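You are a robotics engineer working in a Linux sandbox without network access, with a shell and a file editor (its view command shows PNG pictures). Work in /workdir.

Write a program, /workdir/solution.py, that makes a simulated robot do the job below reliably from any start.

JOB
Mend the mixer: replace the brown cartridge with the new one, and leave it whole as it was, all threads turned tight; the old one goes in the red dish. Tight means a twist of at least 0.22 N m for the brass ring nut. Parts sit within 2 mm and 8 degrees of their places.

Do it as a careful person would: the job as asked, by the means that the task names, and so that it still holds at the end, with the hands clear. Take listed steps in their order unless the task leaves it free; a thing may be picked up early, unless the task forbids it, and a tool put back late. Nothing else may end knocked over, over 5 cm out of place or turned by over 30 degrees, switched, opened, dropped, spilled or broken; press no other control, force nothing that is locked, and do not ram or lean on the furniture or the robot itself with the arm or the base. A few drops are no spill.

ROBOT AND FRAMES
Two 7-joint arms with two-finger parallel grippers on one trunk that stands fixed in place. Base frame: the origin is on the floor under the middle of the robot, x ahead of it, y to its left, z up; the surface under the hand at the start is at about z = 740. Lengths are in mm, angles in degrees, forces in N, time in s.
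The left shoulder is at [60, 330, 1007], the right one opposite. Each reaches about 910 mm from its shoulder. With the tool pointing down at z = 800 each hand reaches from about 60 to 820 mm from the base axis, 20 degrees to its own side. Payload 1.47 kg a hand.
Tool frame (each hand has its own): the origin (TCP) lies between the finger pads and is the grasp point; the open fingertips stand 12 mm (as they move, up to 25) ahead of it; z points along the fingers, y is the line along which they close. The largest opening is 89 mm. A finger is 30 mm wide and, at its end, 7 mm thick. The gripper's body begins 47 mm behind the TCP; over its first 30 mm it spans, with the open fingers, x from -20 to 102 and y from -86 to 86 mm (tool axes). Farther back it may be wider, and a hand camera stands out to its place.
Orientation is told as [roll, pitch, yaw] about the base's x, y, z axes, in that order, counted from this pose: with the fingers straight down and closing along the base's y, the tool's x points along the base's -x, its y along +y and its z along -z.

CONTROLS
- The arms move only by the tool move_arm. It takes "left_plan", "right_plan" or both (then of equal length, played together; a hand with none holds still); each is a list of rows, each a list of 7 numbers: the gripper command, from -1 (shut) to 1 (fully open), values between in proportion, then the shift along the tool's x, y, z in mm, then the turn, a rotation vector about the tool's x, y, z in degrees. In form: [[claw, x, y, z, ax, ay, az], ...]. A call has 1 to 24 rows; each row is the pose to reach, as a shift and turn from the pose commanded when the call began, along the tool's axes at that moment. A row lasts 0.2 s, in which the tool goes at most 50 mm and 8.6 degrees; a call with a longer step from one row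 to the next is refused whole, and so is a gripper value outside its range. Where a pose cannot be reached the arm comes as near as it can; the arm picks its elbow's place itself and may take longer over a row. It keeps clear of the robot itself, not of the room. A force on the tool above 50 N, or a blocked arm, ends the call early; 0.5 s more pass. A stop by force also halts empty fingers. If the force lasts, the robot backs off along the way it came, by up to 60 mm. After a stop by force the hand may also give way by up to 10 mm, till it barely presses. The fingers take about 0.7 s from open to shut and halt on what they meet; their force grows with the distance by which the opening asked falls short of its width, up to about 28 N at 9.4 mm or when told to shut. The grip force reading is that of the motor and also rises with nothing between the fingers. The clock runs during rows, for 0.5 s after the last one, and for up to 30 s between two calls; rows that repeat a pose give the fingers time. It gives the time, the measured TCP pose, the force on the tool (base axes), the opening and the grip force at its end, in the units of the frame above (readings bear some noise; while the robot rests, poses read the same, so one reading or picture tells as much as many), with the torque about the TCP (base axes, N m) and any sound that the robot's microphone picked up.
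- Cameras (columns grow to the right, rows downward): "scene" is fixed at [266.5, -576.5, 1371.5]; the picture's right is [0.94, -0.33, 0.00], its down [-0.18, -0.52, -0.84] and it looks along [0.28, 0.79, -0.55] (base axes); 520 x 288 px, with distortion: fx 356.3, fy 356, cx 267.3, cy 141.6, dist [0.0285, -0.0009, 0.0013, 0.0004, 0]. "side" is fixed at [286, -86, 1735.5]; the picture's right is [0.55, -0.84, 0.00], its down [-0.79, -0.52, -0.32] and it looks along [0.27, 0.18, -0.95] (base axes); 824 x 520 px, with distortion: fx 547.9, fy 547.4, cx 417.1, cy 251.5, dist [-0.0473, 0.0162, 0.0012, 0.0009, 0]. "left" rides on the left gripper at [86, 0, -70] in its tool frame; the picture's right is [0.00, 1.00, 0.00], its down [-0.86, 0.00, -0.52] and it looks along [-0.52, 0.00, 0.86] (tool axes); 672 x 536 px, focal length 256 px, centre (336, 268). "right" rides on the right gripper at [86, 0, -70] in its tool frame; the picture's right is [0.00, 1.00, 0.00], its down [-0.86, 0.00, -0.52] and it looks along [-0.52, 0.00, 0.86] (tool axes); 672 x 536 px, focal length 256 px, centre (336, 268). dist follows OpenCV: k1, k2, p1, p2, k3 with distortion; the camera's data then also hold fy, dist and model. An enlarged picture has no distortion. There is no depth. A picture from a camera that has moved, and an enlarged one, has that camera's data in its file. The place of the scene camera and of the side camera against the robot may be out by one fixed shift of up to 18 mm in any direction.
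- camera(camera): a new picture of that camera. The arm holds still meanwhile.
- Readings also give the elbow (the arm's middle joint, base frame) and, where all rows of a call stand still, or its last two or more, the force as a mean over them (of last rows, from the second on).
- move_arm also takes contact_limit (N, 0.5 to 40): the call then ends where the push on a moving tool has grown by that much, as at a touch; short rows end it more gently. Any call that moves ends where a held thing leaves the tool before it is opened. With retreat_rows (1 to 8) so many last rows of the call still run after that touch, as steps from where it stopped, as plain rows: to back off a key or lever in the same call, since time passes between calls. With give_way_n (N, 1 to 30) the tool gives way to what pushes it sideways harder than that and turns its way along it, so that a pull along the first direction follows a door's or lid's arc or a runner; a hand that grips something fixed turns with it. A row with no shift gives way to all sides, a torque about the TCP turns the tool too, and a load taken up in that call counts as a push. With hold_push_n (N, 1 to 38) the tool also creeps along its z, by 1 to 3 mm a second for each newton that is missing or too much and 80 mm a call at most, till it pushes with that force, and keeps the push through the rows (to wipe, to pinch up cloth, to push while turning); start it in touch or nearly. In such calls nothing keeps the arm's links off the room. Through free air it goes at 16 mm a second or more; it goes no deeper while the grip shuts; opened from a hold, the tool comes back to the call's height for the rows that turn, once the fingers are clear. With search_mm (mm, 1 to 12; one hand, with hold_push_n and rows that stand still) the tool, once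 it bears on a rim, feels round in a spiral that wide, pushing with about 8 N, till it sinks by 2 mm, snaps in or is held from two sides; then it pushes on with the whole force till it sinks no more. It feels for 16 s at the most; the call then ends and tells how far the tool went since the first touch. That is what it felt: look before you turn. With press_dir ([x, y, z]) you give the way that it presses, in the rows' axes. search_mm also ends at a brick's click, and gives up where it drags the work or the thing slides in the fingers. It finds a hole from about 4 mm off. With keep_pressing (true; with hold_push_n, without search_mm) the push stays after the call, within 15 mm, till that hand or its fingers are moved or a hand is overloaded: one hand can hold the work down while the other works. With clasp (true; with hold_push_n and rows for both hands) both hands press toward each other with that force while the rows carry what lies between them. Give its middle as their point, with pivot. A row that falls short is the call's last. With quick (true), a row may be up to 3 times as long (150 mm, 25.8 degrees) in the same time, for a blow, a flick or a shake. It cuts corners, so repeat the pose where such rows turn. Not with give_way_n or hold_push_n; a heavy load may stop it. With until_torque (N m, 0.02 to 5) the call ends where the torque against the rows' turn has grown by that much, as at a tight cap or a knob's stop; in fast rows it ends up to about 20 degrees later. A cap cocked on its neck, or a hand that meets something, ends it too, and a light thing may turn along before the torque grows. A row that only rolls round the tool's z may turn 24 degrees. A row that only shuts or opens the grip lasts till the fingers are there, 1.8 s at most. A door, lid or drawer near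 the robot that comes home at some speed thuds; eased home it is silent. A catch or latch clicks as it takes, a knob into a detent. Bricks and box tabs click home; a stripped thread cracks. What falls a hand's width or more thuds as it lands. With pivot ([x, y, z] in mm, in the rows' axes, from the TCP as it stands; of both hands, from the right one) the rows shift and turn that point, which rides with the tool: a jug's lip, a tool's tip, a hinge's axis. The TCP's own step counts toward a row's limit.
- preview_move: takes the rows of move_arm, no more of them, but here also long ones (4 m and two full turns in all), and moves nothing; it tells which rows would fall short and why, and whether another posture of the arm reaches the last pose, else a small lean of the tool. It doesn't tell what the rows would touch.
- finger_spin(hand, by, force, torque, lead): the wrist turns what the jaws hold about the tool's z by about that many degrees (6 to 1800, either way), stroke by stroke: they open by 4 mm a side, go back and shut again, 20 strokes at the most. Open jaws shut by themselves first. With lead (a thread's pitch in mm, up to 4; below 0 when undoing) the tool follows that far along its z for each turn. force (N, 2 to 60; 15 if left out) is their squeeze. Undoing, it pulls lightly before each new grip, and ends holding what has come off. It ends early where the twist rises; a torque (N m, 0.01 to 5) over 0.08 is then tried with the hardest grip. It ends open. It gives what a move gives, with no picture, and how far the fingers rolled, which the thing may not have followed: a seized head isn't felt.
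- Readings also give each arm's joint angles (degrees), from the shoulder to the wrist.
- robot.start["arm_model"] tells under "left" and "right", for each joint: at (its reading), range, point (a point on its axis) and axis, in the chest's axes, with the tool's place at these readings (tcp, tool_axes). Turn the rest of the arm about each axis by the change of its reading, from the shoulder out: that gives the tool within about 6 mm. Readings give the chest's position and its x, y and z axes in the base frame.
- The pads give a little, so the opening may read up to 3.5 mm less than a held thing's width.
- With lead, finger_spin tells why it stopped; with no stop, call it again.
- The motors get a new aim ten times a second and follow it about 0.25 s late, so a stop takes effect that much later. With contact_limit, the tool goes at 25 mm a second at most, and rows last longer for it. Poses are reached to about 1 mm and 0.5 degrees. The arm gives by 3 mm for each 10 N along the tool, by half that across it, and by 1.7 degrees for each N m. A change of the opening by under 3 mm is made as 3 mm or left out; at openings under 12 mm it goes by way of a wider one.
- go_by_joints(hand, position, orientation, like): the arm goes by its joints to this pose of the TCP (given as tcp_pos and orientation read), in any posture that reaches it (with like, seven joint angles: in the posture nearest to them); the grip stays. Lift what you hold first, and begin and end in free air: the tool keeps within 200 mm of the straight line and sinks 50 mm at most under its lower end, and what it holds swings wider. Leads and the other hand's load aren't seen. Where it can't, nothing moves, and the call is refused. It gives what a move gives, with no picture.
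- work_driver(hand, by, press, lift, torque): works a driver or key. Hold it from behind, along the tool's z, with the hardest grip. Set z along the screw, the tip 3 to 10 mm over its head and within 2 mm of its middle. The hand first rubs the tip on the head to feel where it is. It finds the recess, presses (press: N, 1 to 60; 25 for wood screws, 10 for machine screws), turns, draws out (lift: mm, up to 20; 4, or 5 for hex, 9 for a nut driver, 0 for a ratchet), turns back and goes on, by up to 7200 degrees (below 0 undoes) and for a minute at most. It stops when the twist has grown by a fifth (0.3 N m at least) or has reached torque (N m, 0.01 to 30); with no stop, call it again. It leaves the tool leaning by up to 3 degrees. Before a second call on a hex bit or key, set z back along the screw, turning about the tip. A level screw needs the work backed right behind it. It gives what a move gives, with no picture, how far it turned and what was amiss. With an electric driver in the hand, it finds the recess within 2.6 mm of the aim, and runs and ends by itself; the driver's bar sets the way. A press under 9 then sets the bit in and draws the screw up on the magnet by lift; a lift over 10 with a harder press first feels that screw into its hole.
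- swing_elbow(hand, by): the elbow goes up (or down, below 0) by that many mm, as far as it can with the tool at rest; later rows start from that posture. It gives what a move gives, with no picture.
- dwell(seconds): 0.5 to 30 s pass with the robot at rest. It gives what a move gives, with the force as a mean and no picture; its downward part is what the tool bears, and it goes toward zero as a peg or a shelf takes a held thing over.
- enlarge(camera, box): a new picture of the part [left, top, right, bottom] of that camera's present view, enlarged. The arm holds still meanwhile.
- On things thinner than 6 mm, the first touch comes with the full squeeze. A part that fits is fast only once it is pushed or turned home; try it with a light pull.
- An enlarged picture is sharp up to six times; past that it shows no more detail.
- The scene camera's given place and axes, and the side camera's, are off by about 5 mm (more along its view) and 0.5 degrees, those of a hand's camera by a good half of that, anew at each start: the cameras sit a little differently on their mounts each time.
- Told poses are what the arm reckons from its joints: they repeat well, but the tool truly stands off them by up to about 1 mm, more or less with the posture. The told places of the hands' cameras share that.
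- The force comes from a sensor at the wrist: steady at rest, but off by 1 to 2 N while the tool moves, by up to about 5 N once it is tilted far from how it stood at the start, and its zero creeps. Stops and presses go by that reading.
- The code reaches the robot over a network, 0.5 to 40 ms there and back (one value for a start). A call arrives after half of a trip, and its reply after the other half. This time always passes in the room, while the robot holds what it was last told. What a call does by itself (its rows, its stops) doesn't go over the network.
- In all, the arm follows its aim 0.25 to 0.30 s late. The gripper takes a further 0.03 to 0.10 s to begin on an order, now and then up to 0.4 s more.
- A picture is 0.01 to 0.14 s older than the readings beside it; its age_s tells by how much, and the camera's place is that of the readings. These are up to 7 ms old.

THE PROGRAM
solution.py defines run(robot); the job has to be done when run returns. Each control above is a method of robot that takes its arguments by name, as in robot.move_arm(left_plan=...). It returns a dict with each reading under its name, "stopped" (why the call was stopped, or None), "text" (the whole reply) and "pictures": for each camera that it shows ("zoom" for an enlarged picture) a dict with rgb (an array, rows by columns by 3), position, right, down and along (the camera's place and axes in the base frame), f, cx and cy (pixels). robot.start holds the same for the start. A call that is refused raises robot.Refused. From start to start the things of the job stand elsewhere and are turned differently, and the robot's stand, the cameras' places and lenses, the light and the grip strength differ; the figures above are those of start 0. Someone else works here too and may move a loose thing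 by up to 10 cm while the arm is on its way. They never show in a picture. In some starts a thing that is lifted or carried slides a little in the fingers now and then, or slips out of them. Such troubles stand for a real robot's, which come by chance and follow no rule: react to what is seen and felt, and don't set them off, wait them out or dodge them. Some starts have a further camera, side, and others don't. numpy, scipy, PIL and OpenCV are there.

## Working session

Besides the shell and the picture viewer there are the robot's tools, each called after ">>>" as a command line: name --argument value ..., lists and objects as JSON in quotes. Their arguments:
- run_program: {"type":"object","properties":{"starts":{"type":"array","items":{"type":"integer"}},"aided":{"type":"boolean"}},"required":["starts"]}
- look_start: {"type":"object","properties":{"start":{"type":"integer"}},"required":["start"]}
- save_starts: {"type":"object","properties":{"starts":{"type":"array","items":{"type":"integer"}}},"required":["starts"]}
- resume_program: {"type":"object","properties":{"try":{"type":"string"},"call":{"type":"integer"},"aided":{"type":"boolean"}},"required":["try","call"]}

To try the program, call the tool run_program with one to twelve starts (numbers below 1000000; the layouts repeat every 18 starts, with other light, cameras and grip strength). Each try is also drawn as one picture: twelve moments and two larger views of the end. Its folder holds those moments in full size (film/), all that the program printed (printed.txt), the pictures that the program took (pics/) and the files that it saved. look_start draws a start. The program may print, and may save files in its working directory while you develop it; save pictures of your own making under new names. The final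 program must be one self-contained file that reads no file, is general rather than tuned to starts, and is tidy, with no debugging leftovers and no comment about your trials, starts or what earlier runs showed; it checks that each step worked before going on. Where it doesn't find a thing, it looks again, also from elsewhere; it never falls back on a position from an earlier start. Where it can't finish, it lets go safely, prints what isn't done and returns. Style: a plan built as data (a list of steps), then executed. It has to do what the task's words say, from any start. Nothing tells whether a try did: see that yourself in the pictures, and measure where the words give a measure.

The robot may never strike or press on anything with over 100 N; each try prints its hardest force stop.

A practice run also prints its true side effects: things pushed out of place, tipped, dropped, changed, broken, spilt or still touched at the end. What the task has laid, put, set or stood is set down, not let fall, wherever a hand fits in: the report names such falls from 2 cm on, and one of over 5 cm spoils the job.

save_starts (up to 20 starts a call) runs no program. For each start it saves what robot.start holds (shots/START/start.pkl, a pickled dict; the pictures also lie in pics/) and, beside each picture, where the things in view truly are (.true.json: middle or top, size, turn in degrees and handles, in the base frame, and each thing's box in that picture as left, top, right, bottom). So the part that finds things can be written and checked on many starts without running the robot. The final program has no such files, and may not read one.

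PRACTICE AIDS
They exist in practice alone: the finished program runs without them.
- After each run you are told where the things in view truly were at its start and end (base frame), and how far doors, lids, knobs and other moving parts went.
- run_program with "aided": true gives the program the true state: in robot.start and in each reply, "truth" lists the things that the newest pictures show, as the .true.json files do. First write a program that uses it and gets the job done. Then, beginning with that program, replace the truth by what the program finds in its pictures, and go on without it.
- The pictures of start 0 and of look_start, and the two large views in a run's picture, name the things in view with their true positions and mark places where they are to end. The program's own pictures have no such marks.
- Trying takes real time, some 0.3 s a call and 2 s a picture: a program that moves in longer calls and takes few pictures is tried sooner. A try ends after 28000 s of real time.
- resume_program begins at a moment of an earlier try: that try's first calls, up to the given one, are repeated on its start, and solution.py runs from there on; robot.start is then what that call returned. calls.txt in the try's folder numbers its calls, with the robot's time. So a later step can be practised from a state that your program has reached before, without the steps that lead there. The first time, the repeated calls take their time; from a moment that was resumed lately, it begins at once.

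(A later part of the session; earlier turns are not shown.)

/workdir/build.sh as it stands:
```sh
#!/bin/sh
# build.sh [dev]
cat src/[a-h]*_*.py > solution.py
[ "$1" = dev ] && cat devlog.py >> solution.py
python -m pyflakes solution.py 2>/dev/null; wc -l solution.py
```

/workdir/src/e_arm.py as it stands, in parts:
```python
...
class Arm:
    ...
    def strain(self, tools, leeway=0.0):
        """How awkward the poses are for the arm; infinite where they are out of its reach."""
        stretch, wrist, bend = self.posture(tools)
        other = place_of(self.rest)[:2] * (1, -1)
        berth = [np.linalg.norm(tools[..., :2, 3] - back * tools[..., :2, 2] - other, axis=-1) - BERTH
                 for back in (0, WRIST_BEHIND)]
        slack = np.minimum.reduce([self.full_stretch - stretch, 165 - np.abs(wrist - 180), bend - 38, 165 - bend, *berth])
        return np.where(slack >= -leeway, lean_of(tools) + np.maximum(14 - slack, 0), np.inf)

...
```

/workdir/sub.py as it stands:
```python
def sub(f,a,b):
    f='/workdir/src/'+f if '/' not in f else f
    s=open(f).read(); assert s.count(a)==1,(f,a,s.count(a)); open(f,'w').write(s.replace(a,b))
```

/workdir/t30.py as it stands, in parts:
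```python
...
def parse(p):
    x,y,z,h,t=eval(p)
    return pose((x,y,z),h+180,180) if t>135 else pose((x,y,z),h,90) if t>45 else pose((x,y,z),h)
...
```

```bash
cd /workdir && cat src/g1_scout.py src/h_job.py
```

```text
# ---------------------------------------------------------------- moving and looking

SPREAD = 22.0             # how much wider than a part the jaws open,
NARROW_SPREAD = 9.0       # and how much where other things stand close by
LIFT = 35.0               # how high a part is lifted off the table before it is carried
LOWEST_VIEW = 42.0        # a camera that is nearer to the table than this cannot tell distances on it
SHOVE = 30.0              # how far a part is pushed out of a tight place
SHOVE_LEANS = list(itertools.product((0, -10), (0, -20, 20)))
DOT_VIEWS = [((0, 0, 83), 25), ((0, 0, 83), 115), ((0, 0, 83), 205), ((0, 0, 83), 295),
             ((-60, 40, 123), 205), ((-60, 40, 123), 115)]


def fit_mount(sightings, dots):
    """The camera's pose on the hand and the dots' places that agree best with the dots' pixels."""
    def misses(values):
        found = []
        for view, pixels in sightings:
            view.mount = moved(CAMERA_MOUNT, values[:3], values[3:6])
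            found.append((view.project(dots + np.c_[values[6:].reshape(2, 2), (0, 0)]) - pixels) / view.scale(dots[0]))
        return np.r_[np.ravel(found) / 0.2, values[:3] / 2.5, values[3:6] / 0.3]

    fit = least_squares(misses, np.zeros(10), loss='soft_l1', f_scale=2)
    return moved(CAMERA_MOUNT, fit.x[:3], fit.x[3:6]), fit.x[6:].reshape(2, 2).mean(0), np.abs(fit.fun).max()


class Scout:
    """Brings the hands where they are wanted and finds things with their cameras."""

    def __init__(self, robot):
        self.robot = robot
        self.left, self.right = self.arms = Arm(robot, 'left'), Arm(robot, 'right')
        self.active = self.left
        self.room = Room()

    def bulk(self, arm, *openings):
        points = hand_points(arm.opening, *openings)
        return np.vstack([points, apply(arm.hold, part_points(arm.held.kind))]) if arm.held else points

    def route(self, arm, goal, points):
        """The corners of the lowest way up, across and down that is clear of everything."""
        start, end = arm.stance(arm.aim, arm.wrist), arm.stance(goal)
        if self.room.tap is None:
            return [start, end]
        least = self.room.gaps([arm.aim, goal], points, arm.held).min()
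        ways = []
        lowest = np.median([start[2], end[2], CRUISE]) if max(start[2], end[2]) > CRUISE else max(start[2], end[2])
        for height, inward in itertools.product(lowest + np.arange(0, 200, 20), (0, 90)):
            up, down = (np.r_[stance[:2], height, stance[3:]] for stance in (start, end))
            middle = (up + down) / 2
            middle[:3] -= level(arm.bearing(middle), inward)
            corners = [start, up, middle, down, end]
            gaps = [self.room.gaps([arm.aim] * (leg == 0) + arm.sweep(*corners[leg:leg + 2], 12, 6), points, arm.held)
                    for leg in range(4)]
            across = min(gaps[1].min(), gaps[2].min())
            ways.append((min(across - 10, min(gaps[0].min(), gaps[3].min()) - min(least, 0) + 2), corners))
            if ways[-1][0] >= 0:
                break
        spare, corners = best(ways)
        if spare < -10:
            raise Trouble('there is no clear way for the hand')
        return corners

    def travel(self, arm, goal, opening=None):
        """Go to the goal through free air; the other hand makes room first."""
        other = self.right if arm is self.left else self.left
        if goal is not arm.rest and apart(other.aim, other.rest) > 20:
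            self.travel(other, other.rest)
        self.active = arm
        corners = self.route(arm, goal, self.bulk(arm, opening or arm.opening))
        if opening:
            arm.claw = 2 * opening / MAX_OPENING - 1
        legs = [arm.sweep(start, end, 36, 7.5) for start, end in zip(corners, corners[1:])
                if np.abs(end - start).max() > 0.05]
        stopped = arm.play([tool for leg in legs for tool in leg + leg[-1:]] or [goal])
        self.check_hold(arm)
        if stopped:
            raise Trouble(f'the {arm.side} hand was stopped on its way')
        if differ(arm.tool, goal, 2.5, 1.2):
            arm.settle(goal)
        if differ(arm.tool, goal, 3, 2):
            arm.aim, arm.full_stretch = arm.tool, arm.full_stretch - 3
            if goal is not arm.rest:
                self.travel(arm, arm.rest)
                arm.unfold()
            raise Trouble(f'the {arm.side} hand fell short')

    def check_hold(self, arm):
        """Notice a part that has left the fingers."""
        if arm.held and not arm.holds():
            arm.grip(0)
            if arm.opening < 5:
                part, arm.held = arm.held, None
                part.last_place = place_of(arm.tool @ arm.hold)
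                raise Trouble(f'the {part.name} slipped out of the fingers')

    def lookout(self, point, wrist):
        """An arm, and a pose from which its camera sees the point past the fingers."""
        points = hand_points(MAX_OPENING)
        for arm in self.arms:
            outward = level(arm.bearing(point) - 90)
            tools = [moved(arm.upright(point, wrist), turn=outward * lean) @ pose((0, 0, -distance))
                     for lean in range(0, 41, 8) for distance in (190, 230)]
            for tool, strain, gap in zip(tools, arm.strain(np.array(tools)), self.room.gaps(tools, points)):
                if np.isfinite(strain) and gap > 15:
                    return arm, tool
        return None

    def overviews(self, places):
        """Arms that look at the places, each from several sides in turn, nearest guesses first."""
        sides = (30, 120, 300, 210)
        order = sorted(itertools.product(range(len(places)), range(len(sides))), key=sum)
        for place, side in order:
            point = np.r_[places[place][:2], BOARD + 20]
            found = self.lookout(point, sides[side])
            if found:
                self.travel(*found, MAX_OPENING)
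                yield found[0], point

    def round_the_tap(self):
        return list(apply(self.room.tap, [(-20, 160, 0), (20, -160, 0), (140, 0, 0), (0, 320, 0)]))

    def find_work(self):
        """Find the board, and on it the tap."""
        views = [arm.view(self.robot.start['pictures'][arm.side]) for arm in self.arms]
        score, board = best(find_board(view) for view in views)
        for arm in (self.right, self.left):
            arm.unfold()
        for place in ((450, 150, 1130), (450, -50, 1130), (450, 350, 1130), (600, 150, 1080)):
            if score > SURE:
                break
            self.travel(self.left, self.left.upright(place, 25))
            score, board = find_board(self.left.look())
        if score < SURE:
            raise Trouble('the work board is not to be seen')
        room = self.room
        room.board, room.tap = board, board @ pose((-22, 0, RIM - BOARD))
        for key in ('lever', 'dome', 'nut', 'old'):
            room.parts[key].pose = raised(room.tap, room.parts[key].kind.seat)
        self.find_tap()

    def find_tap(self):
        """Find the tap's block from some way off."""
        for arm, _ in self.overviews([place_of(self.room.tap)]):
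            score, frame = find_flat(arm.look(), BLOCK, self.room.tap, 120, 24)
            if score > 0.65:
                return self.room.move_tap(frame)
        raise Trouble('the tap is not to be seen')

    def hover(self, shift, wrist):
        """Hold the open left hand at this shift from the tap's mouth."""
        arm = self.left
        self.travel(arm, arm.within_reach(arm.upright(place_of(self.room.tap) + shift, wrist)), MAX_OPENING)

    def calibrate(self):
        """Measure how the left camera sits on its hand, from several views of the lever's dots."""
        arm, room, lever = self.left, self.room, self.room.parts['lever']
        sightings = []
        for shift, wrist in DOT_VIEWS:
            self.hover(shift, wrist)
            view = arm.look_closely(apply(lever.pose, (0, 0, 26)), 36)
            score, frame = find_seated(view, LEVER, lever.pose, 360, rise=4, reach=12)
            if score > SURE:
                frame = view.refine(DOT_RINGS, frame, (5, 5, 0.01, 0.01, 0.01, 5), reaches=(1, 0.7, 0.5, 0.5))
                sightings.append((view, view.project(apply(frame, DOTS))))
                arm.mount, shift, worst = fit_mount(sightings, apply(lever.pose, DOTS))
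                room.move_tap(moved(room.tap, (*shift, 0)))
        if len(sightings) < 4 or worst > 4:
            self.find_tap()
            raise Trouble('the views of the lever do not agree')

    def inspect_tap(self):
        """Measure the tap and the part that is uppermost on it, from above and with an empty hand."""
        arm, room = self.left, self.room
        top = room.stack()[-1] if room.stack() else None
        for wrist in (25, 25, 115, 205):
            self.hover((0, 0, 83), wrist)
            score, block = find_flat(arm.look(), BLOCK, room.tap, 12, 6)
            if score < SURE:
                self.find_tap()
                continue
            room.move_tap(block)
            view = arm.look_closely(place_of(room.tap) + (0, 0, 28 if top else 0), 38)
            score, frame = find_on_tap(view, top, room.tap)
            if score > 0.6 and apart(frame, arm.tool) < 5:
                room.move_tap(pose((*frame[:2, 3], RIM), heading(block)))
                if top:
                    top.pose = frame
                return view
        if top:
            top.pose, top.last_place = None, place_of(room.tap)
        raise Trouble(f'the {top.name if top else "mouth"} is not seen in its place on the tap')

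    def see(self, arm, part, guess):
        """A close look for a part at a guessed pose, or for a ring the other way round; gives a score and a pose."""
        view = arm.look_closely(apply(guess, (0, 0, part.kind.height / 2)), 52)
        hits = [find_part(view, part, guess)]
        if hits[0][0] < CERTAIN and part.kind.attitudes > UPSIDE_DOWN:
            hits.append(find_part(view, part, guess @ part.kind.resting(UPSIDE_DOWN)))
        return best(hits)

    def confirm(self, arm, part):
        """Whether the part is about where it should be; if not, it counts as missing."""
        score, frame = self.see(arm, part, part.pose)
        part.last_place, part.pose = place_of(part.pose), frame if score > LIKELY else None
        return score > LIKELY

    def locate(self, part):
        """Search for the part if it is missing."""
        room = self.room
        if part.pose is not None:
            return
        places = self.round_the_tap()
        if part.last_place is not None:
            places.insert(0, part.last_place)
            if apart(pose(part.last_place), room.tap) < 40 and self.fell_on_tap(part):
                return
        for arm, point in self.overviews(places):
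            score, frame = self.search(arm, part, point)
            if SURE < score <= CERTAIN:
                looks = itertools.islice(self.overviews([place_of(frame) + (70, 0, 0), place_of(frame)]), 3)
                hits = [self.see(other, part, frame) for other, _ in looks]
                score, frame = best(hits) if hits and np.mean([hit[0] for hit in hits]) > LIKELY else (0, None)
            if score > SURE:
                part.pose = frame
                return
        raise Trouble(f'the {part.name} is not to be seen')

    def search(self, arm, part, point):
        """The best match for the part round the point that the arm looks at."""
        view, hits = arm.look(), []
        for how in (STANDING, LYING)[:part.kind.attitudes]:
            for guess in candidates(view, part, how, point, self.room):
                hits.append(self.see(arm, part, guess))
                if hits[-1][0] > CERTAIN:
                    return hits[-1]
        return best(hits)

    def fell_on_tap(self, part):
        part.pose = raised(self.room.tap, part.kind.rest)
        try:
            self.inspect_tap()
        except Trouble:
            part.pose = None
        return part.pose is not None

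    def see_dish(self, arm):
        score, frame = find_dish(arm.look(), self.room.board)
        if score > SURE:
            self.room.dish = frame
        return score > SURE

    def locate_dish(self):
        last = [] if self.room.dish is None else [place_of(self.room.dish)]
        if not any(self.see_dish(arm) for arm, _ in self.overviews(last + self.round_the_tap())):
            raise Trouble('the red dish is not to be seen')


# ---------------------------------------------------------------- the job

TIGHT = 0.34              # N m, with a margin over what the job asks for
SNAP_FORCE = 30.0
PAST_STEM = 28.0          # at this opening the fingertips bear on the dome, either side of the stem
NUDGES = [(0, 0, 0), (0, 0, 0)] + [(*level(angle, radius)[:2], turn) for radius in (0.6, 1.2)
                                   for angle, turn in zip(range(0, 720, 120), (0, 2.5, -2.5) * 2)]


class Job(Handler):
    """The steps of the job.  Each can be run again after a mishap and then does what is left of it."""

    def seat(self, part):
        """The part's target on the tap; the lever goes the way that the stem is turned."""
        room = self.room
        along = room.parts['new'].pose if part.kind is LEVER_KIND else room.tap
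        return [(0, pose(place_of(room.tap) + (0, 0, part.kind.rest), heading(along)))]

    def dish_places(self, _):
        shifts = grid(span(10, 10), span(5, 5), [DISH_FLOOR - BOARD])
        return [(2 * math.hypot(*shift[:2]), self.room.dish @ pose(shift, yaw))
                for shift in shifts for yaw in range(0, 360, 10)]

    def stand_ready(self, part):
        self.make_ready(part, self.seat)

    def take_off(self, part):
        self.locate(part)
        if self.room.over_tap(part.pose):
            self.put(self.fetch(part, self.parking), self.parking)
            self.locate(part)

    def discard(self, part):
        for _ in range(3):
            self.locate(part)
            if not self.room.over_tap(part.pose):
                self.locate_dish()
                if not self.confirm(self.active, part):
                    continue
                if self.room.in_dish(part):
                    return
            self.put(self.fetch(part, self.dish_places), self.dish_places, self.see_dish)
        raise Trouble(f'the {part.name} is not in the dish')

    def fit(self, part):
        """Put the part on the tap, as far as it goes without force."""
        self.locate(part)
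        if not self.room.over_tap(part.pose):
            view = self.inspect_tap()
            if part.kind is LEVER_KIND:
                self.measure_stem(view)
            self.insert(self.fetch(part, self.seat))
        self.inspect_tap()

    def measure_stem(self, view):
        cartridge = self.room.parts['new']
        score, frame = find_seated(view, STEM, cartridge.pose, 90)
        if score > SURE and abs(wrap(heading(frame) - heading(self.room.tap))) < 6:
            cartridge.pose = frame

    def insert(self, arm):
        part, kind, room = arm.held, arm.held.kind, self.room
        seat = self.seat(part)[0][1]

        def over(height, nudge=(0, 0, 0)):
            return moved(seat, (*nudge[:2], height - kind.rest), (0, 0, nudge[2])) @ inverse(arm.hold)

        def check_fit():
            if not self.best_target(arm, [(0, seat)]):
                raise Trouble(f'the {part.name} has slid too far in the fingers')

        check_fit()
        self.travel(arm, over(kind.clear + 8))
        self.look_in_hand(arm)
        check_fit()
        score, block = find_flat(arm.look(), BLOCK, room.tap, 100, 15)
        if score > 0.65 and apart(block, room.tap) > 4:
            raise Trouble('the tap has been moved')
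        arm.settle(over(kind.clear + 8), 1.2)
        blocked = arm.touch(over(kind.gate), 5, 4)
        for nudge in [] if blocked else NUDGES:
            self.check_hold(arm)
            arm.line(over(kind.gate, nudge))
            arm.settle(over(kind.gate, nudge), 0.5)
            short = self.lower(arm, over(kind.rest), 2.2)
            if short < -8:
                break
            if short < 2.2:
                return self.release(arm, seat)
            arm.touch(raised(arm.aim, over(kind.gate)[2, 3] - arm.aim[2, 3]), kind.pull, 3)
            self.look_in_hand(arm)
        self.check_hold(arm)
        part.pose = arm.tool @ arm.hold
        self.lift(arm, part, RIM + kind.clear + 8 - part.pose[2, 3])
        raise Trouble(f'the {part.name} does not go onto the tap')

    def screw_on(self, nut):
        self.fit(nut)
        arm, start = self.left, self.nut_grasp(nut, 330)
        self.travel(arm, arm.within_reach(raised(start, self.rise(nut))), nut.kind.width + SPREAD)
        tight = not arm.touch(start, 5, 5) and any(self.tighten(nut) for _ in range(7))
        self.let_go(arm, nut)
        self.inspect_tap()
        if not tight or nut.pose[2, 3] > RIM + nut.kind.seat + 2.5:
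            self.take_off(nut)
            raise Trouble(f'the {nut.name} did not run down its thread')

    def tighten(self, nut):
        """One stroke of the wrist, slow once the nut begins to bear; tells whether it is tight."""
        arm = self.left
        idle = self.regrip_nut(nut, 330)
        creeping, twists = 0, [0.0] * 8
        while (left := arm.posture(arm.aim)[1] - 25) > 2:
            if creeping or max(twists[-3:]) > 0.14:
                creeping = max(creeping - 1, 0)
                self.turn_nut(nut, -1.5, 1.5)
            elif self.turn_nut(nut, -min(left, 105), 4.5, until_torque=0.12):
                creeping = 12
            twists.append(arm.twist - idle)
            if np.mean(twists[-3:]) > TIGHT or np.mean(twists[-8:]) > TIGHT - 0.06:
                return True
        return False

    def snap_on(self, part):
        """Put a cover on and press it home with the fingertips."""
        self.fit(part)
        arm = self.left
        arm.grip(PAST_STEM if part.kind is DOME_KIND else 0)
        home = RIM + part.kind.seat + part.kind.height + fingertip(arm.opening)
        above = moved(arm.aim, (*(part.pose - arm.tool)[:2, 3], 0))
        arm.line(above)
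        idle, arm.heard = arm.push, ''
        arm.touch(raised(above, home - 4 - above[2, 3]), 3, 2.5)
        for _ in range(12):
            if 'snap' in arm.heard or arm.push - idle > SNAP_FORCE:
                break
            arm.line(raised(arm.aim, -2.5))
        pressed = 'snap' in arm.heard or arm.push - idle > SNAP_FORCE and arm.tool[2, 3] < home + 1.5
        arm.line(above, 10)
        part.pose = raised(part.pose, RIM + part.kind.seat - part.pose[2, 3])
        self.inspect_tap()
        if not pressed or arm.heard.rfind('pop') > arm.heard.rfind('snap'):
            self.take_off(part)
            raise Trouble(f'the {part.name} did not snap home')

    def free_hands(self):
        """Set down whatever a hand still holds."""
        for arm in self.arms:
            if arm.held:
                self.put(arm, lambda part: self.parking(part) + self.as_held(arm))

    def withdraw(self):
        for arm in self.arms:
            self.travel(arm, arm.rest, MAX_OPENING)

    def carry_out(self, step):
        """Run a step until it works; gives what went wrong last if it never does."""
        for _ in range(step.tries):
            try:
                self.free_hands()
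                step.action(self, *(self.room.parts[key] for key in step.parts))
                return None
            except (Trouble, self.robot.Refused) as trouble:
                print(f'{step.words}: {trouble}')
                reason = trouble
        return reason


@dataclass
class Step:
    words: str
    action: callable
    parts: tuple = ()
    tries: int = 6


PLAN = [
    Step('find the tap', Job.find_work, tries=2),
    Step('measure how the camera sits', Job.calibrate, tries=3),
    Step('find the red dish', Job.locate_dish, tries=2),
    Step('stand the new cartridge ready', Job.stand_ready, ('new',)),
    Step('pull off the lever', Job.take_off, ('lever',)),
    Step('pull off the dome', Job.take_off, ('dome',)),
    Step('unscrew the ring nut', Job.take_off, ('nut',)),
    Step('put the old cartridge in the dish', Job.discard, ('old',)),
    Step('set the new cartridge in', Job.fit, ('new',)),
    Step('screw the ring nut tight', Job.screw_on, ('nut',)),
    Step('snap the dome on', Job.snap_on, ('dome',)),
    Step('snap the lever on', Job.snap_on, ('lever',)),
    Step('see that the old cartridge is in the dish', Job.discard, ('old',)),
]
LAST_STEP = Step('take the hands away', Job.withdraw, tries=3)


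def run(robot):
    job = Job(robot)
    for number, step in enumerate(PLAN):
        if job.carry_out(step):
            print('Not done: ' + '; '.join(step.words for step in PLAN[number:]) + '.')
            break
    else:
        print('The mixer is mended and the old cartridge is in the dish.')
    job.carry_out(LAST_STEP)
```

```bash
cd /workdir && cat src/g2_hand.py; cat devlog.py
```

```text
# ---------------------------------------------------------------- taking and setting down

def lying_grips(kind):
    """Widths and fingertip frames for a lying part: round its body, or clear of its foot so as to stand it up."""
    for lean, roll in itertools.product(span(57, 3), span(24, 6)):
        (cos, sin, _), (upright, aslant, _) = level(lean), level(abs(roll))
        for width, gap in ((kind.width, 3.5), (2 * kind.radius, 3.5), (2 * kind.radius, 10)):
            corner = (kind.radius - gap - (width / 2 + 12) * aslant) / upright
            depth = corner - 15 * abs(sin)
            middle = kind.lowest + 9 if width == kind.width else kind.bulk[0][4] / 2
            along = kind.lowest + 1 + 15 * cos if width == kind.width else middle - depth * sin / cos
            overlap = (middle - along) * sin + depth * cos
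            if corner > 4 and overlap > -1 and (lean >= 0 or width > kind.width):
                for spin in (0, 180):
                    yield width, pose((0, 0, kind.radius), roll=roll) @ pose((along, 0, -depth), pitch=lean), spin


def standing_grips(kind, least):
    for lean, spin in itertools.product(span(32 if kind is CARTRIDGE_KIND else 24, 4), kind.spins):
        height = max(kind.tips, kind.lowest + 15 * abs(math.sin(math.radians(lean))), least)
        yield kind.width, pose((0, 0, height), spin, lean), 180


def slanting_grips(kind):
    """Grips with one corner of the fingertips at the foot of a ring's wall, from which it can be tipped over."""
    for lean, spin, camera in itertools.product(range(33, 58, 3), kind.spins, (0, 180)):
        yield kind.width, pose((0, 0, kind.lowest + 1), spin, lean) @ pose((-15, 0, 0)), camera


def grasps(kind, frame):
    """The ways to take a part: for each width between the jaws, the hand's poses over the part's footing."""
    if attitude(frame) == LYING:
        grips = lying_grips(kind)
    elif attitude(frame) == UPSIDE_DOWN:
        grips = itertools.chain(standing_grips(kind, 0), slanting_grips(kind))
    else:
        grips = standing_grips(kind, RIM + 2.5 - frame[2, 3] if kind is NUT_KIND and frame[2, 3] > RIM - 20 else 0)
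    found = {}
    for width, tips, spin in grips:
        found.setdefault(width, []).append(tips @ tool_pose((0, 0, fingertip(width)), spin))
    return {width: np.array(ways) for width, ways in found.items()}


@dataclass
class Move:
    cost: float
    arm: Arm
    width: float
    hold: np.ndarray
    target: np.ndarray
    spread: float = SPREAD


class Handler(Scout):
    """Takes parts and sets them down.  Targets are lists of (cost, pose of the part)."""

    def strain(self, arm, tools, leeway=0.0):
        """The arm's strain in these poses and a little above them."""
        worst = np.maximum(arm.strain(tools, leeway), arm.strain(raised(tools, 50), leeway))
        return worst + 0.02 * arm.posture(tools)[1]

    def crowding(self, tools, part, width, at, spread=SPREAD):
        """How tight it is for the hand to take or leave the part; infinite where it does not fit."""
        points = carried(tools, hand_points(width, width + spread))
        gap = self.room.thing_gap(points, part, self.room.over_tap(at)).min(-1)
        fits = (gap >= -2) & (self.room.floor_gap(points).min(-1) >= 0)
        return np.where(fits, np.interp(gap, [-2, 3, 15], [40, 12, 0]) + SPREAD - spread, np.inf)

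    def easiest(self, arm, part, width, starts, holds, costs, targets, leeway=0.0):
        """The move that brings the part from one of the hand's starts to a target with the least effort."""
        if not len(holds) or not targets:
            return None
        frames = np.array([frame for _, frame in targets])
        tools = (frames[None] @ inverse(holds)[:, None]).reshape(-1, 4, 4)
        costs = np.add.outer(costs, [cost for cost, _ in targets]).ravel() + self.strain(arm, tools, leeway)
        costs += 0.1 * np.abs(arm.winding(tools) - np.repeat(arm.winding(starts), len(frames)))
        lowest = (tools[:, 2, :3] @ hand_corners(width).T).min(1) + tools[:, 2, 3] + leeway
        costs[lowest < np.tile(self.room.floor(frames[:, :3, 3]), len(holds))] = np.inf
        order, move = np.argsort(costs), None
        for batch in np.array_split(order[:2400], 60):
            if not len(batch) or costs[batch[0]] >= (move.cost if move else np.inf):
                break
            total = costs[batch] + self.crowding(raised(tools[batch], leeway), part, width, frames[0])
            if total.min() < (move.cost if move else np.inf):
                hold, target = divmod(batch[total.argmin()], len(frames))
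                move = Move(total.min(), arm, width, holds[hold], frames[target])
        return move

    def choose(self, part, targets):
        """The easiest way to bring the part to a target in one go; only the left hand works on the tap."""
        room, moves = self.room, []
        on_tap = room.over_tap(part.pose) or any(room.over_tap(frame) for _, frame in targets)
        if on_tap and attitude(part.pose) != STANDING:
            return None
        choices = grasps(part.kind, part.pose).items()
        for arm, (width, ways) in itertools.product(self.arms[:1 if on_tap else 2], choices):
            tools = part.kind.footing(part.pose) @ ways
            tools = tools[np.isfinite(self.strain(arm, tools))]
            for spread in (SPREAD, NARROW_SPREAD):
                costs = self.strain(arm, tools) + self.crowding(tools, part, width, part.pose, spread)
                starts, costs = tools[np.isfinite(costs)], costs[np.isfinite(costs)] + 10 * (arm is self.right)
                move = self.easiest(arm, part, width, starts, inverse(starts) @ part.pose, costs, targets)
                if move:
                    moves.append(replace(move, spread=spread))
        return min(moves, key=lambda move: move.cost, default=None)

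    def best_target(self, arm, targets):
        """The easiest move to a target for the part as it is held now."""
        return self.easiest(arm, arm.held, arm.width, arm.tool[None], arm.hold[None], [0], targets, leeway=3.5)

    def board_places(self):
        return apply(self.room.board, grid(span(75, 25), span(237.5, 25), [0]))

    def parking(self, part):
        """Targets on the board where the left hand can take the part again from straight above."""
        places = [place for place in self.board_places()
                  if np.isfinite(self.strain(self.left, self.left.upright(place + (0, 0, 65), 180)))]
        if part.kind is LEVER_KIND:
            frames = [pose(place, yaw) for place in places for yaw in range(0, 360, 15)]
            return self.room.free_spots(part, frames)[:300]
        spots = self.room.free_spots(part, [pose(place) for place in places])[:16]
        return [(cost, frame @ pose(yaw=yaw)) for cost, frame in spots for yaw in range(0, 360, 20)]

    def as_held(self, arm):
        """Targets on the board for the held part, turned just as it is."""
        frame = arm.tool @ arm.hold
        frame = moved(frame, (*-frame[:2, 3], -apply(arm.tool, self.bulk(arm))[:, 2].min()))
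        spots = self.room.free_spots(arm.held, [moved(frame, place) for place in self.board_places()])
        return [(cost + 200, spot) for cost, spot in spots]

    def turning_places(self, part, how):
        """Targets on the board, in this attitude, where the part can be taken so as to tip it up."""
        kind, room = part.kind, self.room
        centred = kind.centred(how)
        frames = [pose(place, yaw) @ centred for place in self.board_places()[::3]
                  for yaw in (range(0, 360, 20) if how == LYING else [0])]
        frames = [frame for frame in frames if (room.floor(apply(frame, [(0, 0, -8), (0, 0, 38)])) == BOARD).all()]
        ways = grasps(kind, centred)[kind.width]
        ways = ways[(lean_of(ways) > 42) & (np.abs(ways[:, 2, 1]) < 0.01)]
        targets = []
        for cost, frame in room.free_spots(part, frames)[:150]:
            tools = kind.footing(frame) @ ways
            tools = tools[np.isfinite(self.strain(self.left, tools))]
            effort = self.strain(self.left, tools) + self.crowding(tools, part, kind.width, frame)
            if np.isfinite(effort).any() and differ(frame, part.pose, 20, 15):
                targets.append((cost + effort.min(), frame))
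        if attitude(part.pose) == LYING:
            return targets
        return [(cost, frame @ pose(yaw=spin)) for cost, frame in sorted(targets, key=lambda target: target[0])[:16]
                for spin in kind.spins]

    def stopovers(self, part):
        """What can be moved where to make the part easier to take: the part itself, or its neighbours."""
        yield part, self.parking(part)
        for how in range(LYING, attitude(part.pose) + 1):
            yield part, self.turning_places(part, how)
        loose = [other for other in self.room.parts.values() if other is not part and other.pose is not None
                 and not self.room.over_tap(other.pose) and apart(other.pose, part.pose) < 130]
        for other in sorted(loose, key=lambda other: apart(other.pose, part.pose)):
            yield other, [place for place in self.parking(other) if apart(place[1], other.pose) > 40]

    def make_ready(self, part, targets):
        """Rearrange things until one move can bring the part to a target; gives that move."""
        for _ in range(8):
            self.locate(part)
            move = self.choose(part, targets(part))
            if move:
                return move
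            for thing, places in self.stopovers(part):
                move = self.choose(thing, places)
                if move:
                    if self.pick(thing, move):
                        self.put(move.arm, lambda _: places)
                    self.locate(thing)
                    break
            else:
                self.shove(part)
        raise Trouble(f'the {part.name} cannot be brought into a good position')

    def shoves(self, part):
        """Ways to push a part toward the open with one finger, as (merit, (arm, the hand's start and end)))."""
        room, kind, points = self.room, part.kind, hand_points(MAX_OPENING)
        body = apply(part.pose, part_points(replace(kind, bulk=kind.bulk[:1])))
        foot = np.r_[body.mean(0)[:2], kind.footing(part.pose)[2, 3]]
        steps = [surface for surface in room.surfaces() if surface.top > foot[2] + 6]
        for yaw in range(0, 360, 10):
            shifts = np.outer((0, 0.3, 0.6, 1), level(yaw, SHOVE))
            track = (apply(part.pose, part_points(kind)) + shifts[:, None]) * (1, 1, 0) + (0, 0, BOARD)
            gaps = np.min([room.thing_gap(track, part)] + [step.aside(track) + 10 for step in steps], axis=(0, 2))
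            if gaps[-1] < gaps.max() or np.ptp(room.floor(foot + 1.4 * shifts)) > 0:
                continue
            finger = pose(foot + level(yaw, min((body - foot) @ level(yaw)) - 4) + (0, 0, 11), yaw)
            for arm, spin, aside, (pitch, roll) in itertools.product(self.arms, (90, -90), (-10, 0, 10), SHOVE_LEANS):
                start = (finger @ pose((0, aside, 0), 0, pitch, roll)
                         @ tool_pose((MAX_OPENING / 2, 0, fingertip(MAX_OPENING)), spin))
                tools = np.array([start, moved(start, shifts[-1])])
                if np.isfinite(self.strain(arm, tools)).all():
                    clear = min(room.gaps(tools[:1], points)[0], room.gaps(tools[1:], points, part)[0], -1.5)
                    if clear > -3.5:
                        yield gaps[-1] + 5 * clear - 0.2 * (lean_of(start) + abs(aside)), (arm, tools)

    def shove(self, part):
        """Push a part out of a place where the jaws do not fit round it."""
        way = None if self.room.over_tap(part.pose) else best(self.shoves(part))[1]
        if way is None:
            raise Trouble(f'no hand can get at the {part.name}')
        (arm, (start, end)), thought, rise = way, part.pose, self.rise(part)
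        self.travel(arm, raised(start, rise), MAX_OPENING)
        if self.confirm(arm, part) and not differ(thought, part.pose, 4, 9):
            arm.settle(moved(raised(start, rise), place_of(part.pose - thought)))
            if not arm.touch(raised(arm.aim, -rise), 4, 4):
                arm.touch(moved(arm.aim, place_of(end - start)), 6, 4)
            arm.line(raised(arm.aim, rise))
            part.pose = None

    def fetch(self, part, targets):
        """Take the part so that it can go to one of its targets; gives the arm that holds it."""
        for _ in range(5):
            move = self.make_ready(part, targets)
            if self.pick(part, move):
                return move.arm
        raise Trouble(f'the {part.name} does not keep its place')

    def pick(self, part, move):
        """Take and lift the part; False if it turns out not to be where it was thought to be."""
        arm, kind, room = move.arm, part.kind, self.room
        on_tap, thought = room.over_tap(part.pose), part.pose
        rise = self.rise(part)

        def grasp():
            return part.pose @ inverse(move.hold)

        def as_thought():
            if on_tap or (arm.tool @ arm.mount)[2, 3] < kind.footing(thought)[2, 3] + LOWEST_VIEW:
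                return True
            return self.confirm(arm, part) and not differ(thought, part.pose, 8, 9)

        if on_tap:
            self.inspect_tap()
        self.travel(arm, raised(grasp(), rise), move.width + move.spread)
        if not as_thought():
            return False
        arm.settle(raised(grasp(), rise), 1.2)
        if arm.touch(grasp(), 5, 5) or not as_thought():
            arm.line(raised(arm.aim, rise))
            return False
        arm.settle(grasp())
        self.take_hold(arm, part, move.width)
        if on_tap and kind is NUT_KIND:
            self.unscrew(part)
        self.lift(arm, part, RIM + kind.clear + 8 - part.pose[2, 3] if on_tap else LIFT)
        return True

    def take_hold(self, arm, part, width):
        arm.width = width
        arm.grip(0)
        if not arm.holds():
            self.let_go(arm, part)
            if not self.room.over_tap(part.pose):
                part.pose = None
            raise Trouble(f'the jaws missed the {part.name}')

    def rise(self, part):
        """How far over its grasp the hand is clear of the part."""
        if self.room.over_tap(part.pose):
            return RIM + 58 - max(part.pose[2, 3] + part.kind.tips, RIM + 2.5)
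        return 13 + 2 * part.kind.radius if attitude(part.pose) == LYING else 14 + part.kind.height - part.kind.tips

    def lift(self, arm, part, height):
        arm.model = part.kind.seen_as(part.pose)
        arm.held, arm.hold, part.pose = part, inverse(arm.tool) @ part.pose, None
        top = arm.within_reach(raised(arm.aim, height))
        for _ in range(4):
            stopped = arm.touch(top, part.kind.pull, 4)
            self.check_hold(arm)
            if not stopped:
                return self.look_in_hand(arm)
        self.release(arm)
        raise Trouble(f'the {part.name} does not come free')

    def look_in_hand(self, arm):
        """See how the part sits in the fingers; tells whether it was seen."""
        expected = arm.tool @ arm.hold
        view = arm.look_closely(apply(expected, (0, 0, arm.model.height * 0.6)), 45)
        score, frame = find_in_hand(view, arm.model, expected)
        if score > LIKELY:
            arm.hold = inverse(arm.tool) @ frame
        return score > LIKELY

    def lower(self, arm, tool, enough):
        """Lower the held part until it bears; gives the height by which it stays over the tool pose."""
        for _ in range(6):
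            before = arm.tool[2, 3]
            arm.touch(raised(arm.aim, tool[2, 3] - 11 - arm.aim[2, 3]), 3, 2.5)
            self.check_hold(arm)
            short = arm.tool[2, 3] - tool[2, 3]
            if short < enough or before - arm.tool[2, 3] < 0.7:
                break
        return short

    def let_go(self, arm, part):
        arm.grip(arm.width + SPREAD)
        arm.aim = arm.tool
        arm.line(arm.within_reach(raised(arm.aim, self.rise(part))), 20)

    def release(self, arm, frame=None):
        part, arm.held = arm.held, None
        part.pose = arm.tool @ arm.hold if frame is None else frame
        self.let_go(arm, part)

    def put(self, arm, targets, watch=lambda arm: None):
        """Set the held part down at the easiest of its targets; watch looks at the place on arrival."""
        part, refused, target = arm.held, [], None
        for _ in range(6):
            places = [place for place in targets(part) if all(apart(place[1], other) > 30 for other in refused)]
            near = [place for place in places if target is not None and not differ(place[1], target, 6, 10)]
            move = self.best_target(arm, near)
            if move:
                tool = move.target @ inverse(arm.hold)
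                arm.line(raised(tool, LIFT))
                if -10.5 < self.lower(arm, tool, 4) < 4:
                    self.release(arm, self.room.settled(part.kind, move.target))
                    return self.confirm(arm, part)
                arm.line(raised(tool, LIFT), 10)
                refused.append(target)
                continue
            move = self.best_target(arm, places)
            if not move:
                break
            target = move.target
            self.travel(arm, raised(target @ inverse(arm.hold), LIFT))
            self.look_in_hand(arm)
            watch(arm)
        raise Trouble(f'the {part.name} cannot be set down where it should go')

    def nut_grasp(self, nut, wrist):
        """The left hand on two opposite corners of the nut, with the wrist turned about that far."""
        tips = max(nut.pose[2, 3] + nut.kind.tips, RIM + 2.5)
        tool = self.left.upright((*nut.pose[:2, 3], tips + fingertip(nut.kind.width)), wrist)
        return moved(tool, turn=(0, 0, wrap(heading(nut.pose) - heading(tool), nut.kind.period)))

    def regrip_nut(self, nut, wrist):
        """Open, turn the wrist back and shut again; gives the twist that is read with open jaws."""
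        arm, goal = self.left, self.nut_grasp(nut, wrist)
        start, end = arm.stance(arm.aim, arm.wrist), arm.stance(goal)
        arm.grip(nut.kind.width + 14)
        arm.roll(end[5] - start[5], goal[2, 3] - arm.aim[2, 3], 20)
        arm.line(goal)
        arm.settle(goal)
        idle = arm.twist
        self.take_hold(arm, nut, nut.kind.width)
        return idle

    def turn_nut(self, nut, angle, step, **limits):
        """Turn the nut counter-clockwise, following its thread; tells why the turn stopped early, if it did."""
        arm, before = self.left, heading(self.left.tool)
        stopped = arm.roll(angle, THREAD_PITCH * angle / 360, step, **limits)
        turned = angle / 2 + wrap(heading(arm.tool) - before - angle / 2)
        height = np.clip(nut.pose[2, 3] + THREAD_PITCH * turned / 360, RIM + nut.kind.seat, RIM + nut.kind.rest)
        nut.pose = pose((*nut.pose[:2, 3], height), heading(nut.pose) + turned)
        return stopped

    def unscrew(self, nut):
        """Turn the nut, stroke by stroke, until it follows a light pull."""
        arm = self.left
        for _ in range(8):
            if nut.pose[2, 3] > RIM + nut.kind.rest - 1.5:
                low, before = arm.aim, arm.tool[2, 3]
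                arm.line(raised(low, 3.5))
                if arm.tool[2, 3] - before > 2.1:
                    nut.pose = raised(nut.pose, arm.tool[2, 3] - before)
                    return
                arm.line(low)
            self.regrip_nut(nut, 30)
            self.turn_nut(nut, 20, 5)
            self.turn_nut(nut, 280, 14)
        self.let_go(arm, nut)
        raise Trouble(f'the {nut.name} does not come off its thread')



import pickle as _pickle, time as _time
_T = []
_S = {'depth': 0, 'spy': None}
def _note(text):
    spy = _S['spy']
    _T.append('%4d %6.1f %s%s' % (len(spy.log) - 1, spy.t, '  ' * _S['depth'], text))
def _fmt(x):
    if isinstance(x, np.ndarray) and x.shape == (4, 4):
        if -0.9999 < x[2, 2] < -0.3 or x[2, 2] < -0.3 and x[2, 3] > 775: return 'T' + str(np.round(x[:3, 3], 1).tolist() + np.round(tool_angles(x), 1).tolist())
        return 'P' + str(np.round(x[:3, 3], 1).tolist() + [round(axis_heading(x) if attitude(x) == LYING else heading(x), 1), round(tilt(x), 1)])
    if isinstance(x, np.ndarray): return str(np.round(x, 1).tolist()) if x.size < 7 else 'arr'
    if isinstance(x, (float, np.floating)): return '%.2f' % x
    if isinstance(x, Part): return x.name
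    if isinstance(x, Arm): return x.side
    if isinstance(x, Step): return x.words
    if isinstance(x, Move): return 'Move(%.0f %s hold %s -> %s)' % (x.cost, x.arm.side, _fmt(inverse(x.hold)), _fmt(x.target))
    if isinstance(x, tuple): return '(' + ', '.join(map(_fmt, x)) + ')'
    if isinstance(x, list): return 'list%d' % len(x)
    if isinstance(x, Shape): return next((k for k, v in globals().items() if v is x), 'shape')
    if isinstance(x, (int, str, bool, np.bool_)) or x is None: return str(x)[:60]
    return ''
def _wrap(fn, name, enter):
    def call(*a, **k):
        head = name + '(' + ', '.join(filter(None, map(_fmt, a))) + ')'
        t0 = _time.process_time()
        if enter: _note(head); _S['depth'] += 1
        try: out = fn(*a, **k)
        except Exception as e:
            _S['depth'] -= enter; _note('!! %s: %r' % (name, e)); raise
        _S['depth'] -= enter
        dt = _time.process_time() - t0
        extra = ''
        if name == 'look_in_hand': extra = ' hold ' + _fmt(inverse(a[1].hold))
        if name in ('settle', 'touch', 'grip', 'lower', 'turn_nut', 'travel', 'regrip_nut'):
            arm = a[0] if isinstance(a[0], Arm) else a[1] if isinstance(a[1], Arm) else a[0].left
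            extra = ' at %s w %.1f F %s tw %.2f %s' % (_fmt(arm.tool), arm.opening, arm.reading[arm.side + '_ft_force'], arm.twist, arm.heard)
        if not enter or out is not None or extra: _note((head if not enter else '= ' + name) + ' -> ' + _fmt(out) + extra + (' cpu %.1f' % dt if dt > 2 and not enter else ''))
        return out
    return call
for _n in 'find_board find_dish find_flat find_part find_on_tap find_in_hand candidates fit_mount'.split():
    globals()[_n] = _wrap(globals()[_n], _n, 0)
for _c, _enter, _names in ((Job, 1, 'carry_out shove pick put insert unscrew locate inspect_tap lift release'),
                           (Job, 0, 'choose travel look_in_hand lower turn_nut regrip_nut parking turning_places'), (Arm, 0, 'settle touch grip')):
    for _n in _names.split(): setattr(_c, _n, _wrap(getattr(_c, _n), _n, _enter))
class _Spy:
    def __init__(s, robot):
        s._r = robot; s.start = robot.start; s.Refused = robot.Refused; s.log = [('start', {}, s._strip(robot.start))]; s.t = 0
    def _strip(s, rep):
        o = dict(rep)
        o['pictures'] = {c: {k: v for k, v in p.items() if k != 'rgb'} for c, p in rep.get('pictures', {}).items()}
        return o
    def __getattr__(s, name):
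        fn = getattr(s._r, name)
        def call(**kw):
            rep = fn(**kw)
            s.log.append((name, kw, s._strip(rep))); s.t = rep.get('t', s.t)
            if rep.get('heard'): _note('HEARD ' + str(rep['heard']))
            if rep.get('stopped') and 'as much as was asked' not in rep['stopped']: _note('STOP ' + rep['stopped'][:110])
            return rep
        return call
_run = run
def run(robot):
    spy = _S['spy'] = _Spy(robot); _T.clear()
    try:
        _run(spy)
    finally:
        _pickle.dump(spy.log, open('log.pkl', 'wb'))
        open('trace.txt', 'w').write('\n'.join(_T) + '\n')
```

```bash
cd /workdir && ./build.sh dev && awk 'length>120 {print FILENAME": "FNR}' src/* ; timeout 500 python mock.py 0 4 2>&1 | tail -8
```

```text
1863 solution.py
src/e_arm.py: 103
The mixer is mended and the old cartridge is in the dish.
0 t 404 cpu 4 picks 6 []
The mixer is mended and the old cartridge is in the dish.
4 t 492 cpu 8 picks 8 []
```

```bash
cd /workdir && python - <<'EOF'
from sub import sub
sub('e_arm.py', """        slack = np.minimum.reduce([self.full_stretch - stretch, 165 - np.abs(wrist - 180), bend - 38, 165 - bend, *berth])
""", """        joints = [self.full_stretch - stretch, 165 - np.abs(wrist - 180), bend - 38, 165 - bend]
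        slack = np.minimum.reduce(joints + berth)
""")
EOF
./build.sh && python - <<'EOF'
import ast, re
src = open('/workdir/solution.py').read()
tree = ast.parse(src)
names = set()
for node in ast.walk(tree):
    if isinstance(node, (ast.FunctionDef, ast.ClassDef)): names.add(node.name)
    if isinstance(node, ast.Assign):
        for t in node.targets:
            for n in ast.walk(t):
                if isinstance(n, ast.Name): names.add(n.id)
                if isinstance(n, ast.Attribute): names.add(n.attr)
    if isinstance(node, ast.AnnAssign) and isinstance(node.target, ast.Name): names.add(node.target.id)
for n in sorted(names):
    c = len(re.findall(r'\b' + re.escape(n) + r'\b', src))
    if c < 2: print(n, c)
EOF
grep -n "self.active\|self.model\|arm.model" solution.py | head -20; ./build.sh dev
```

```text
1795 solution.py
tile 1
681:        self.model = None     # what it is recognised by,
987:        self.active = self.left
1023:        self.active = arm
1482:        arm.model = part.kind.seen_as(part.pose)
1496:        view = arm.look_closely(apply(expected, (0, 0, arm.model.height * 0.6)), 45)
1497:        score, frame = find_in_hand(view, arm.model, expected)
1630:                if not self.confirm(self.active, part):
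1864 solution.py
```

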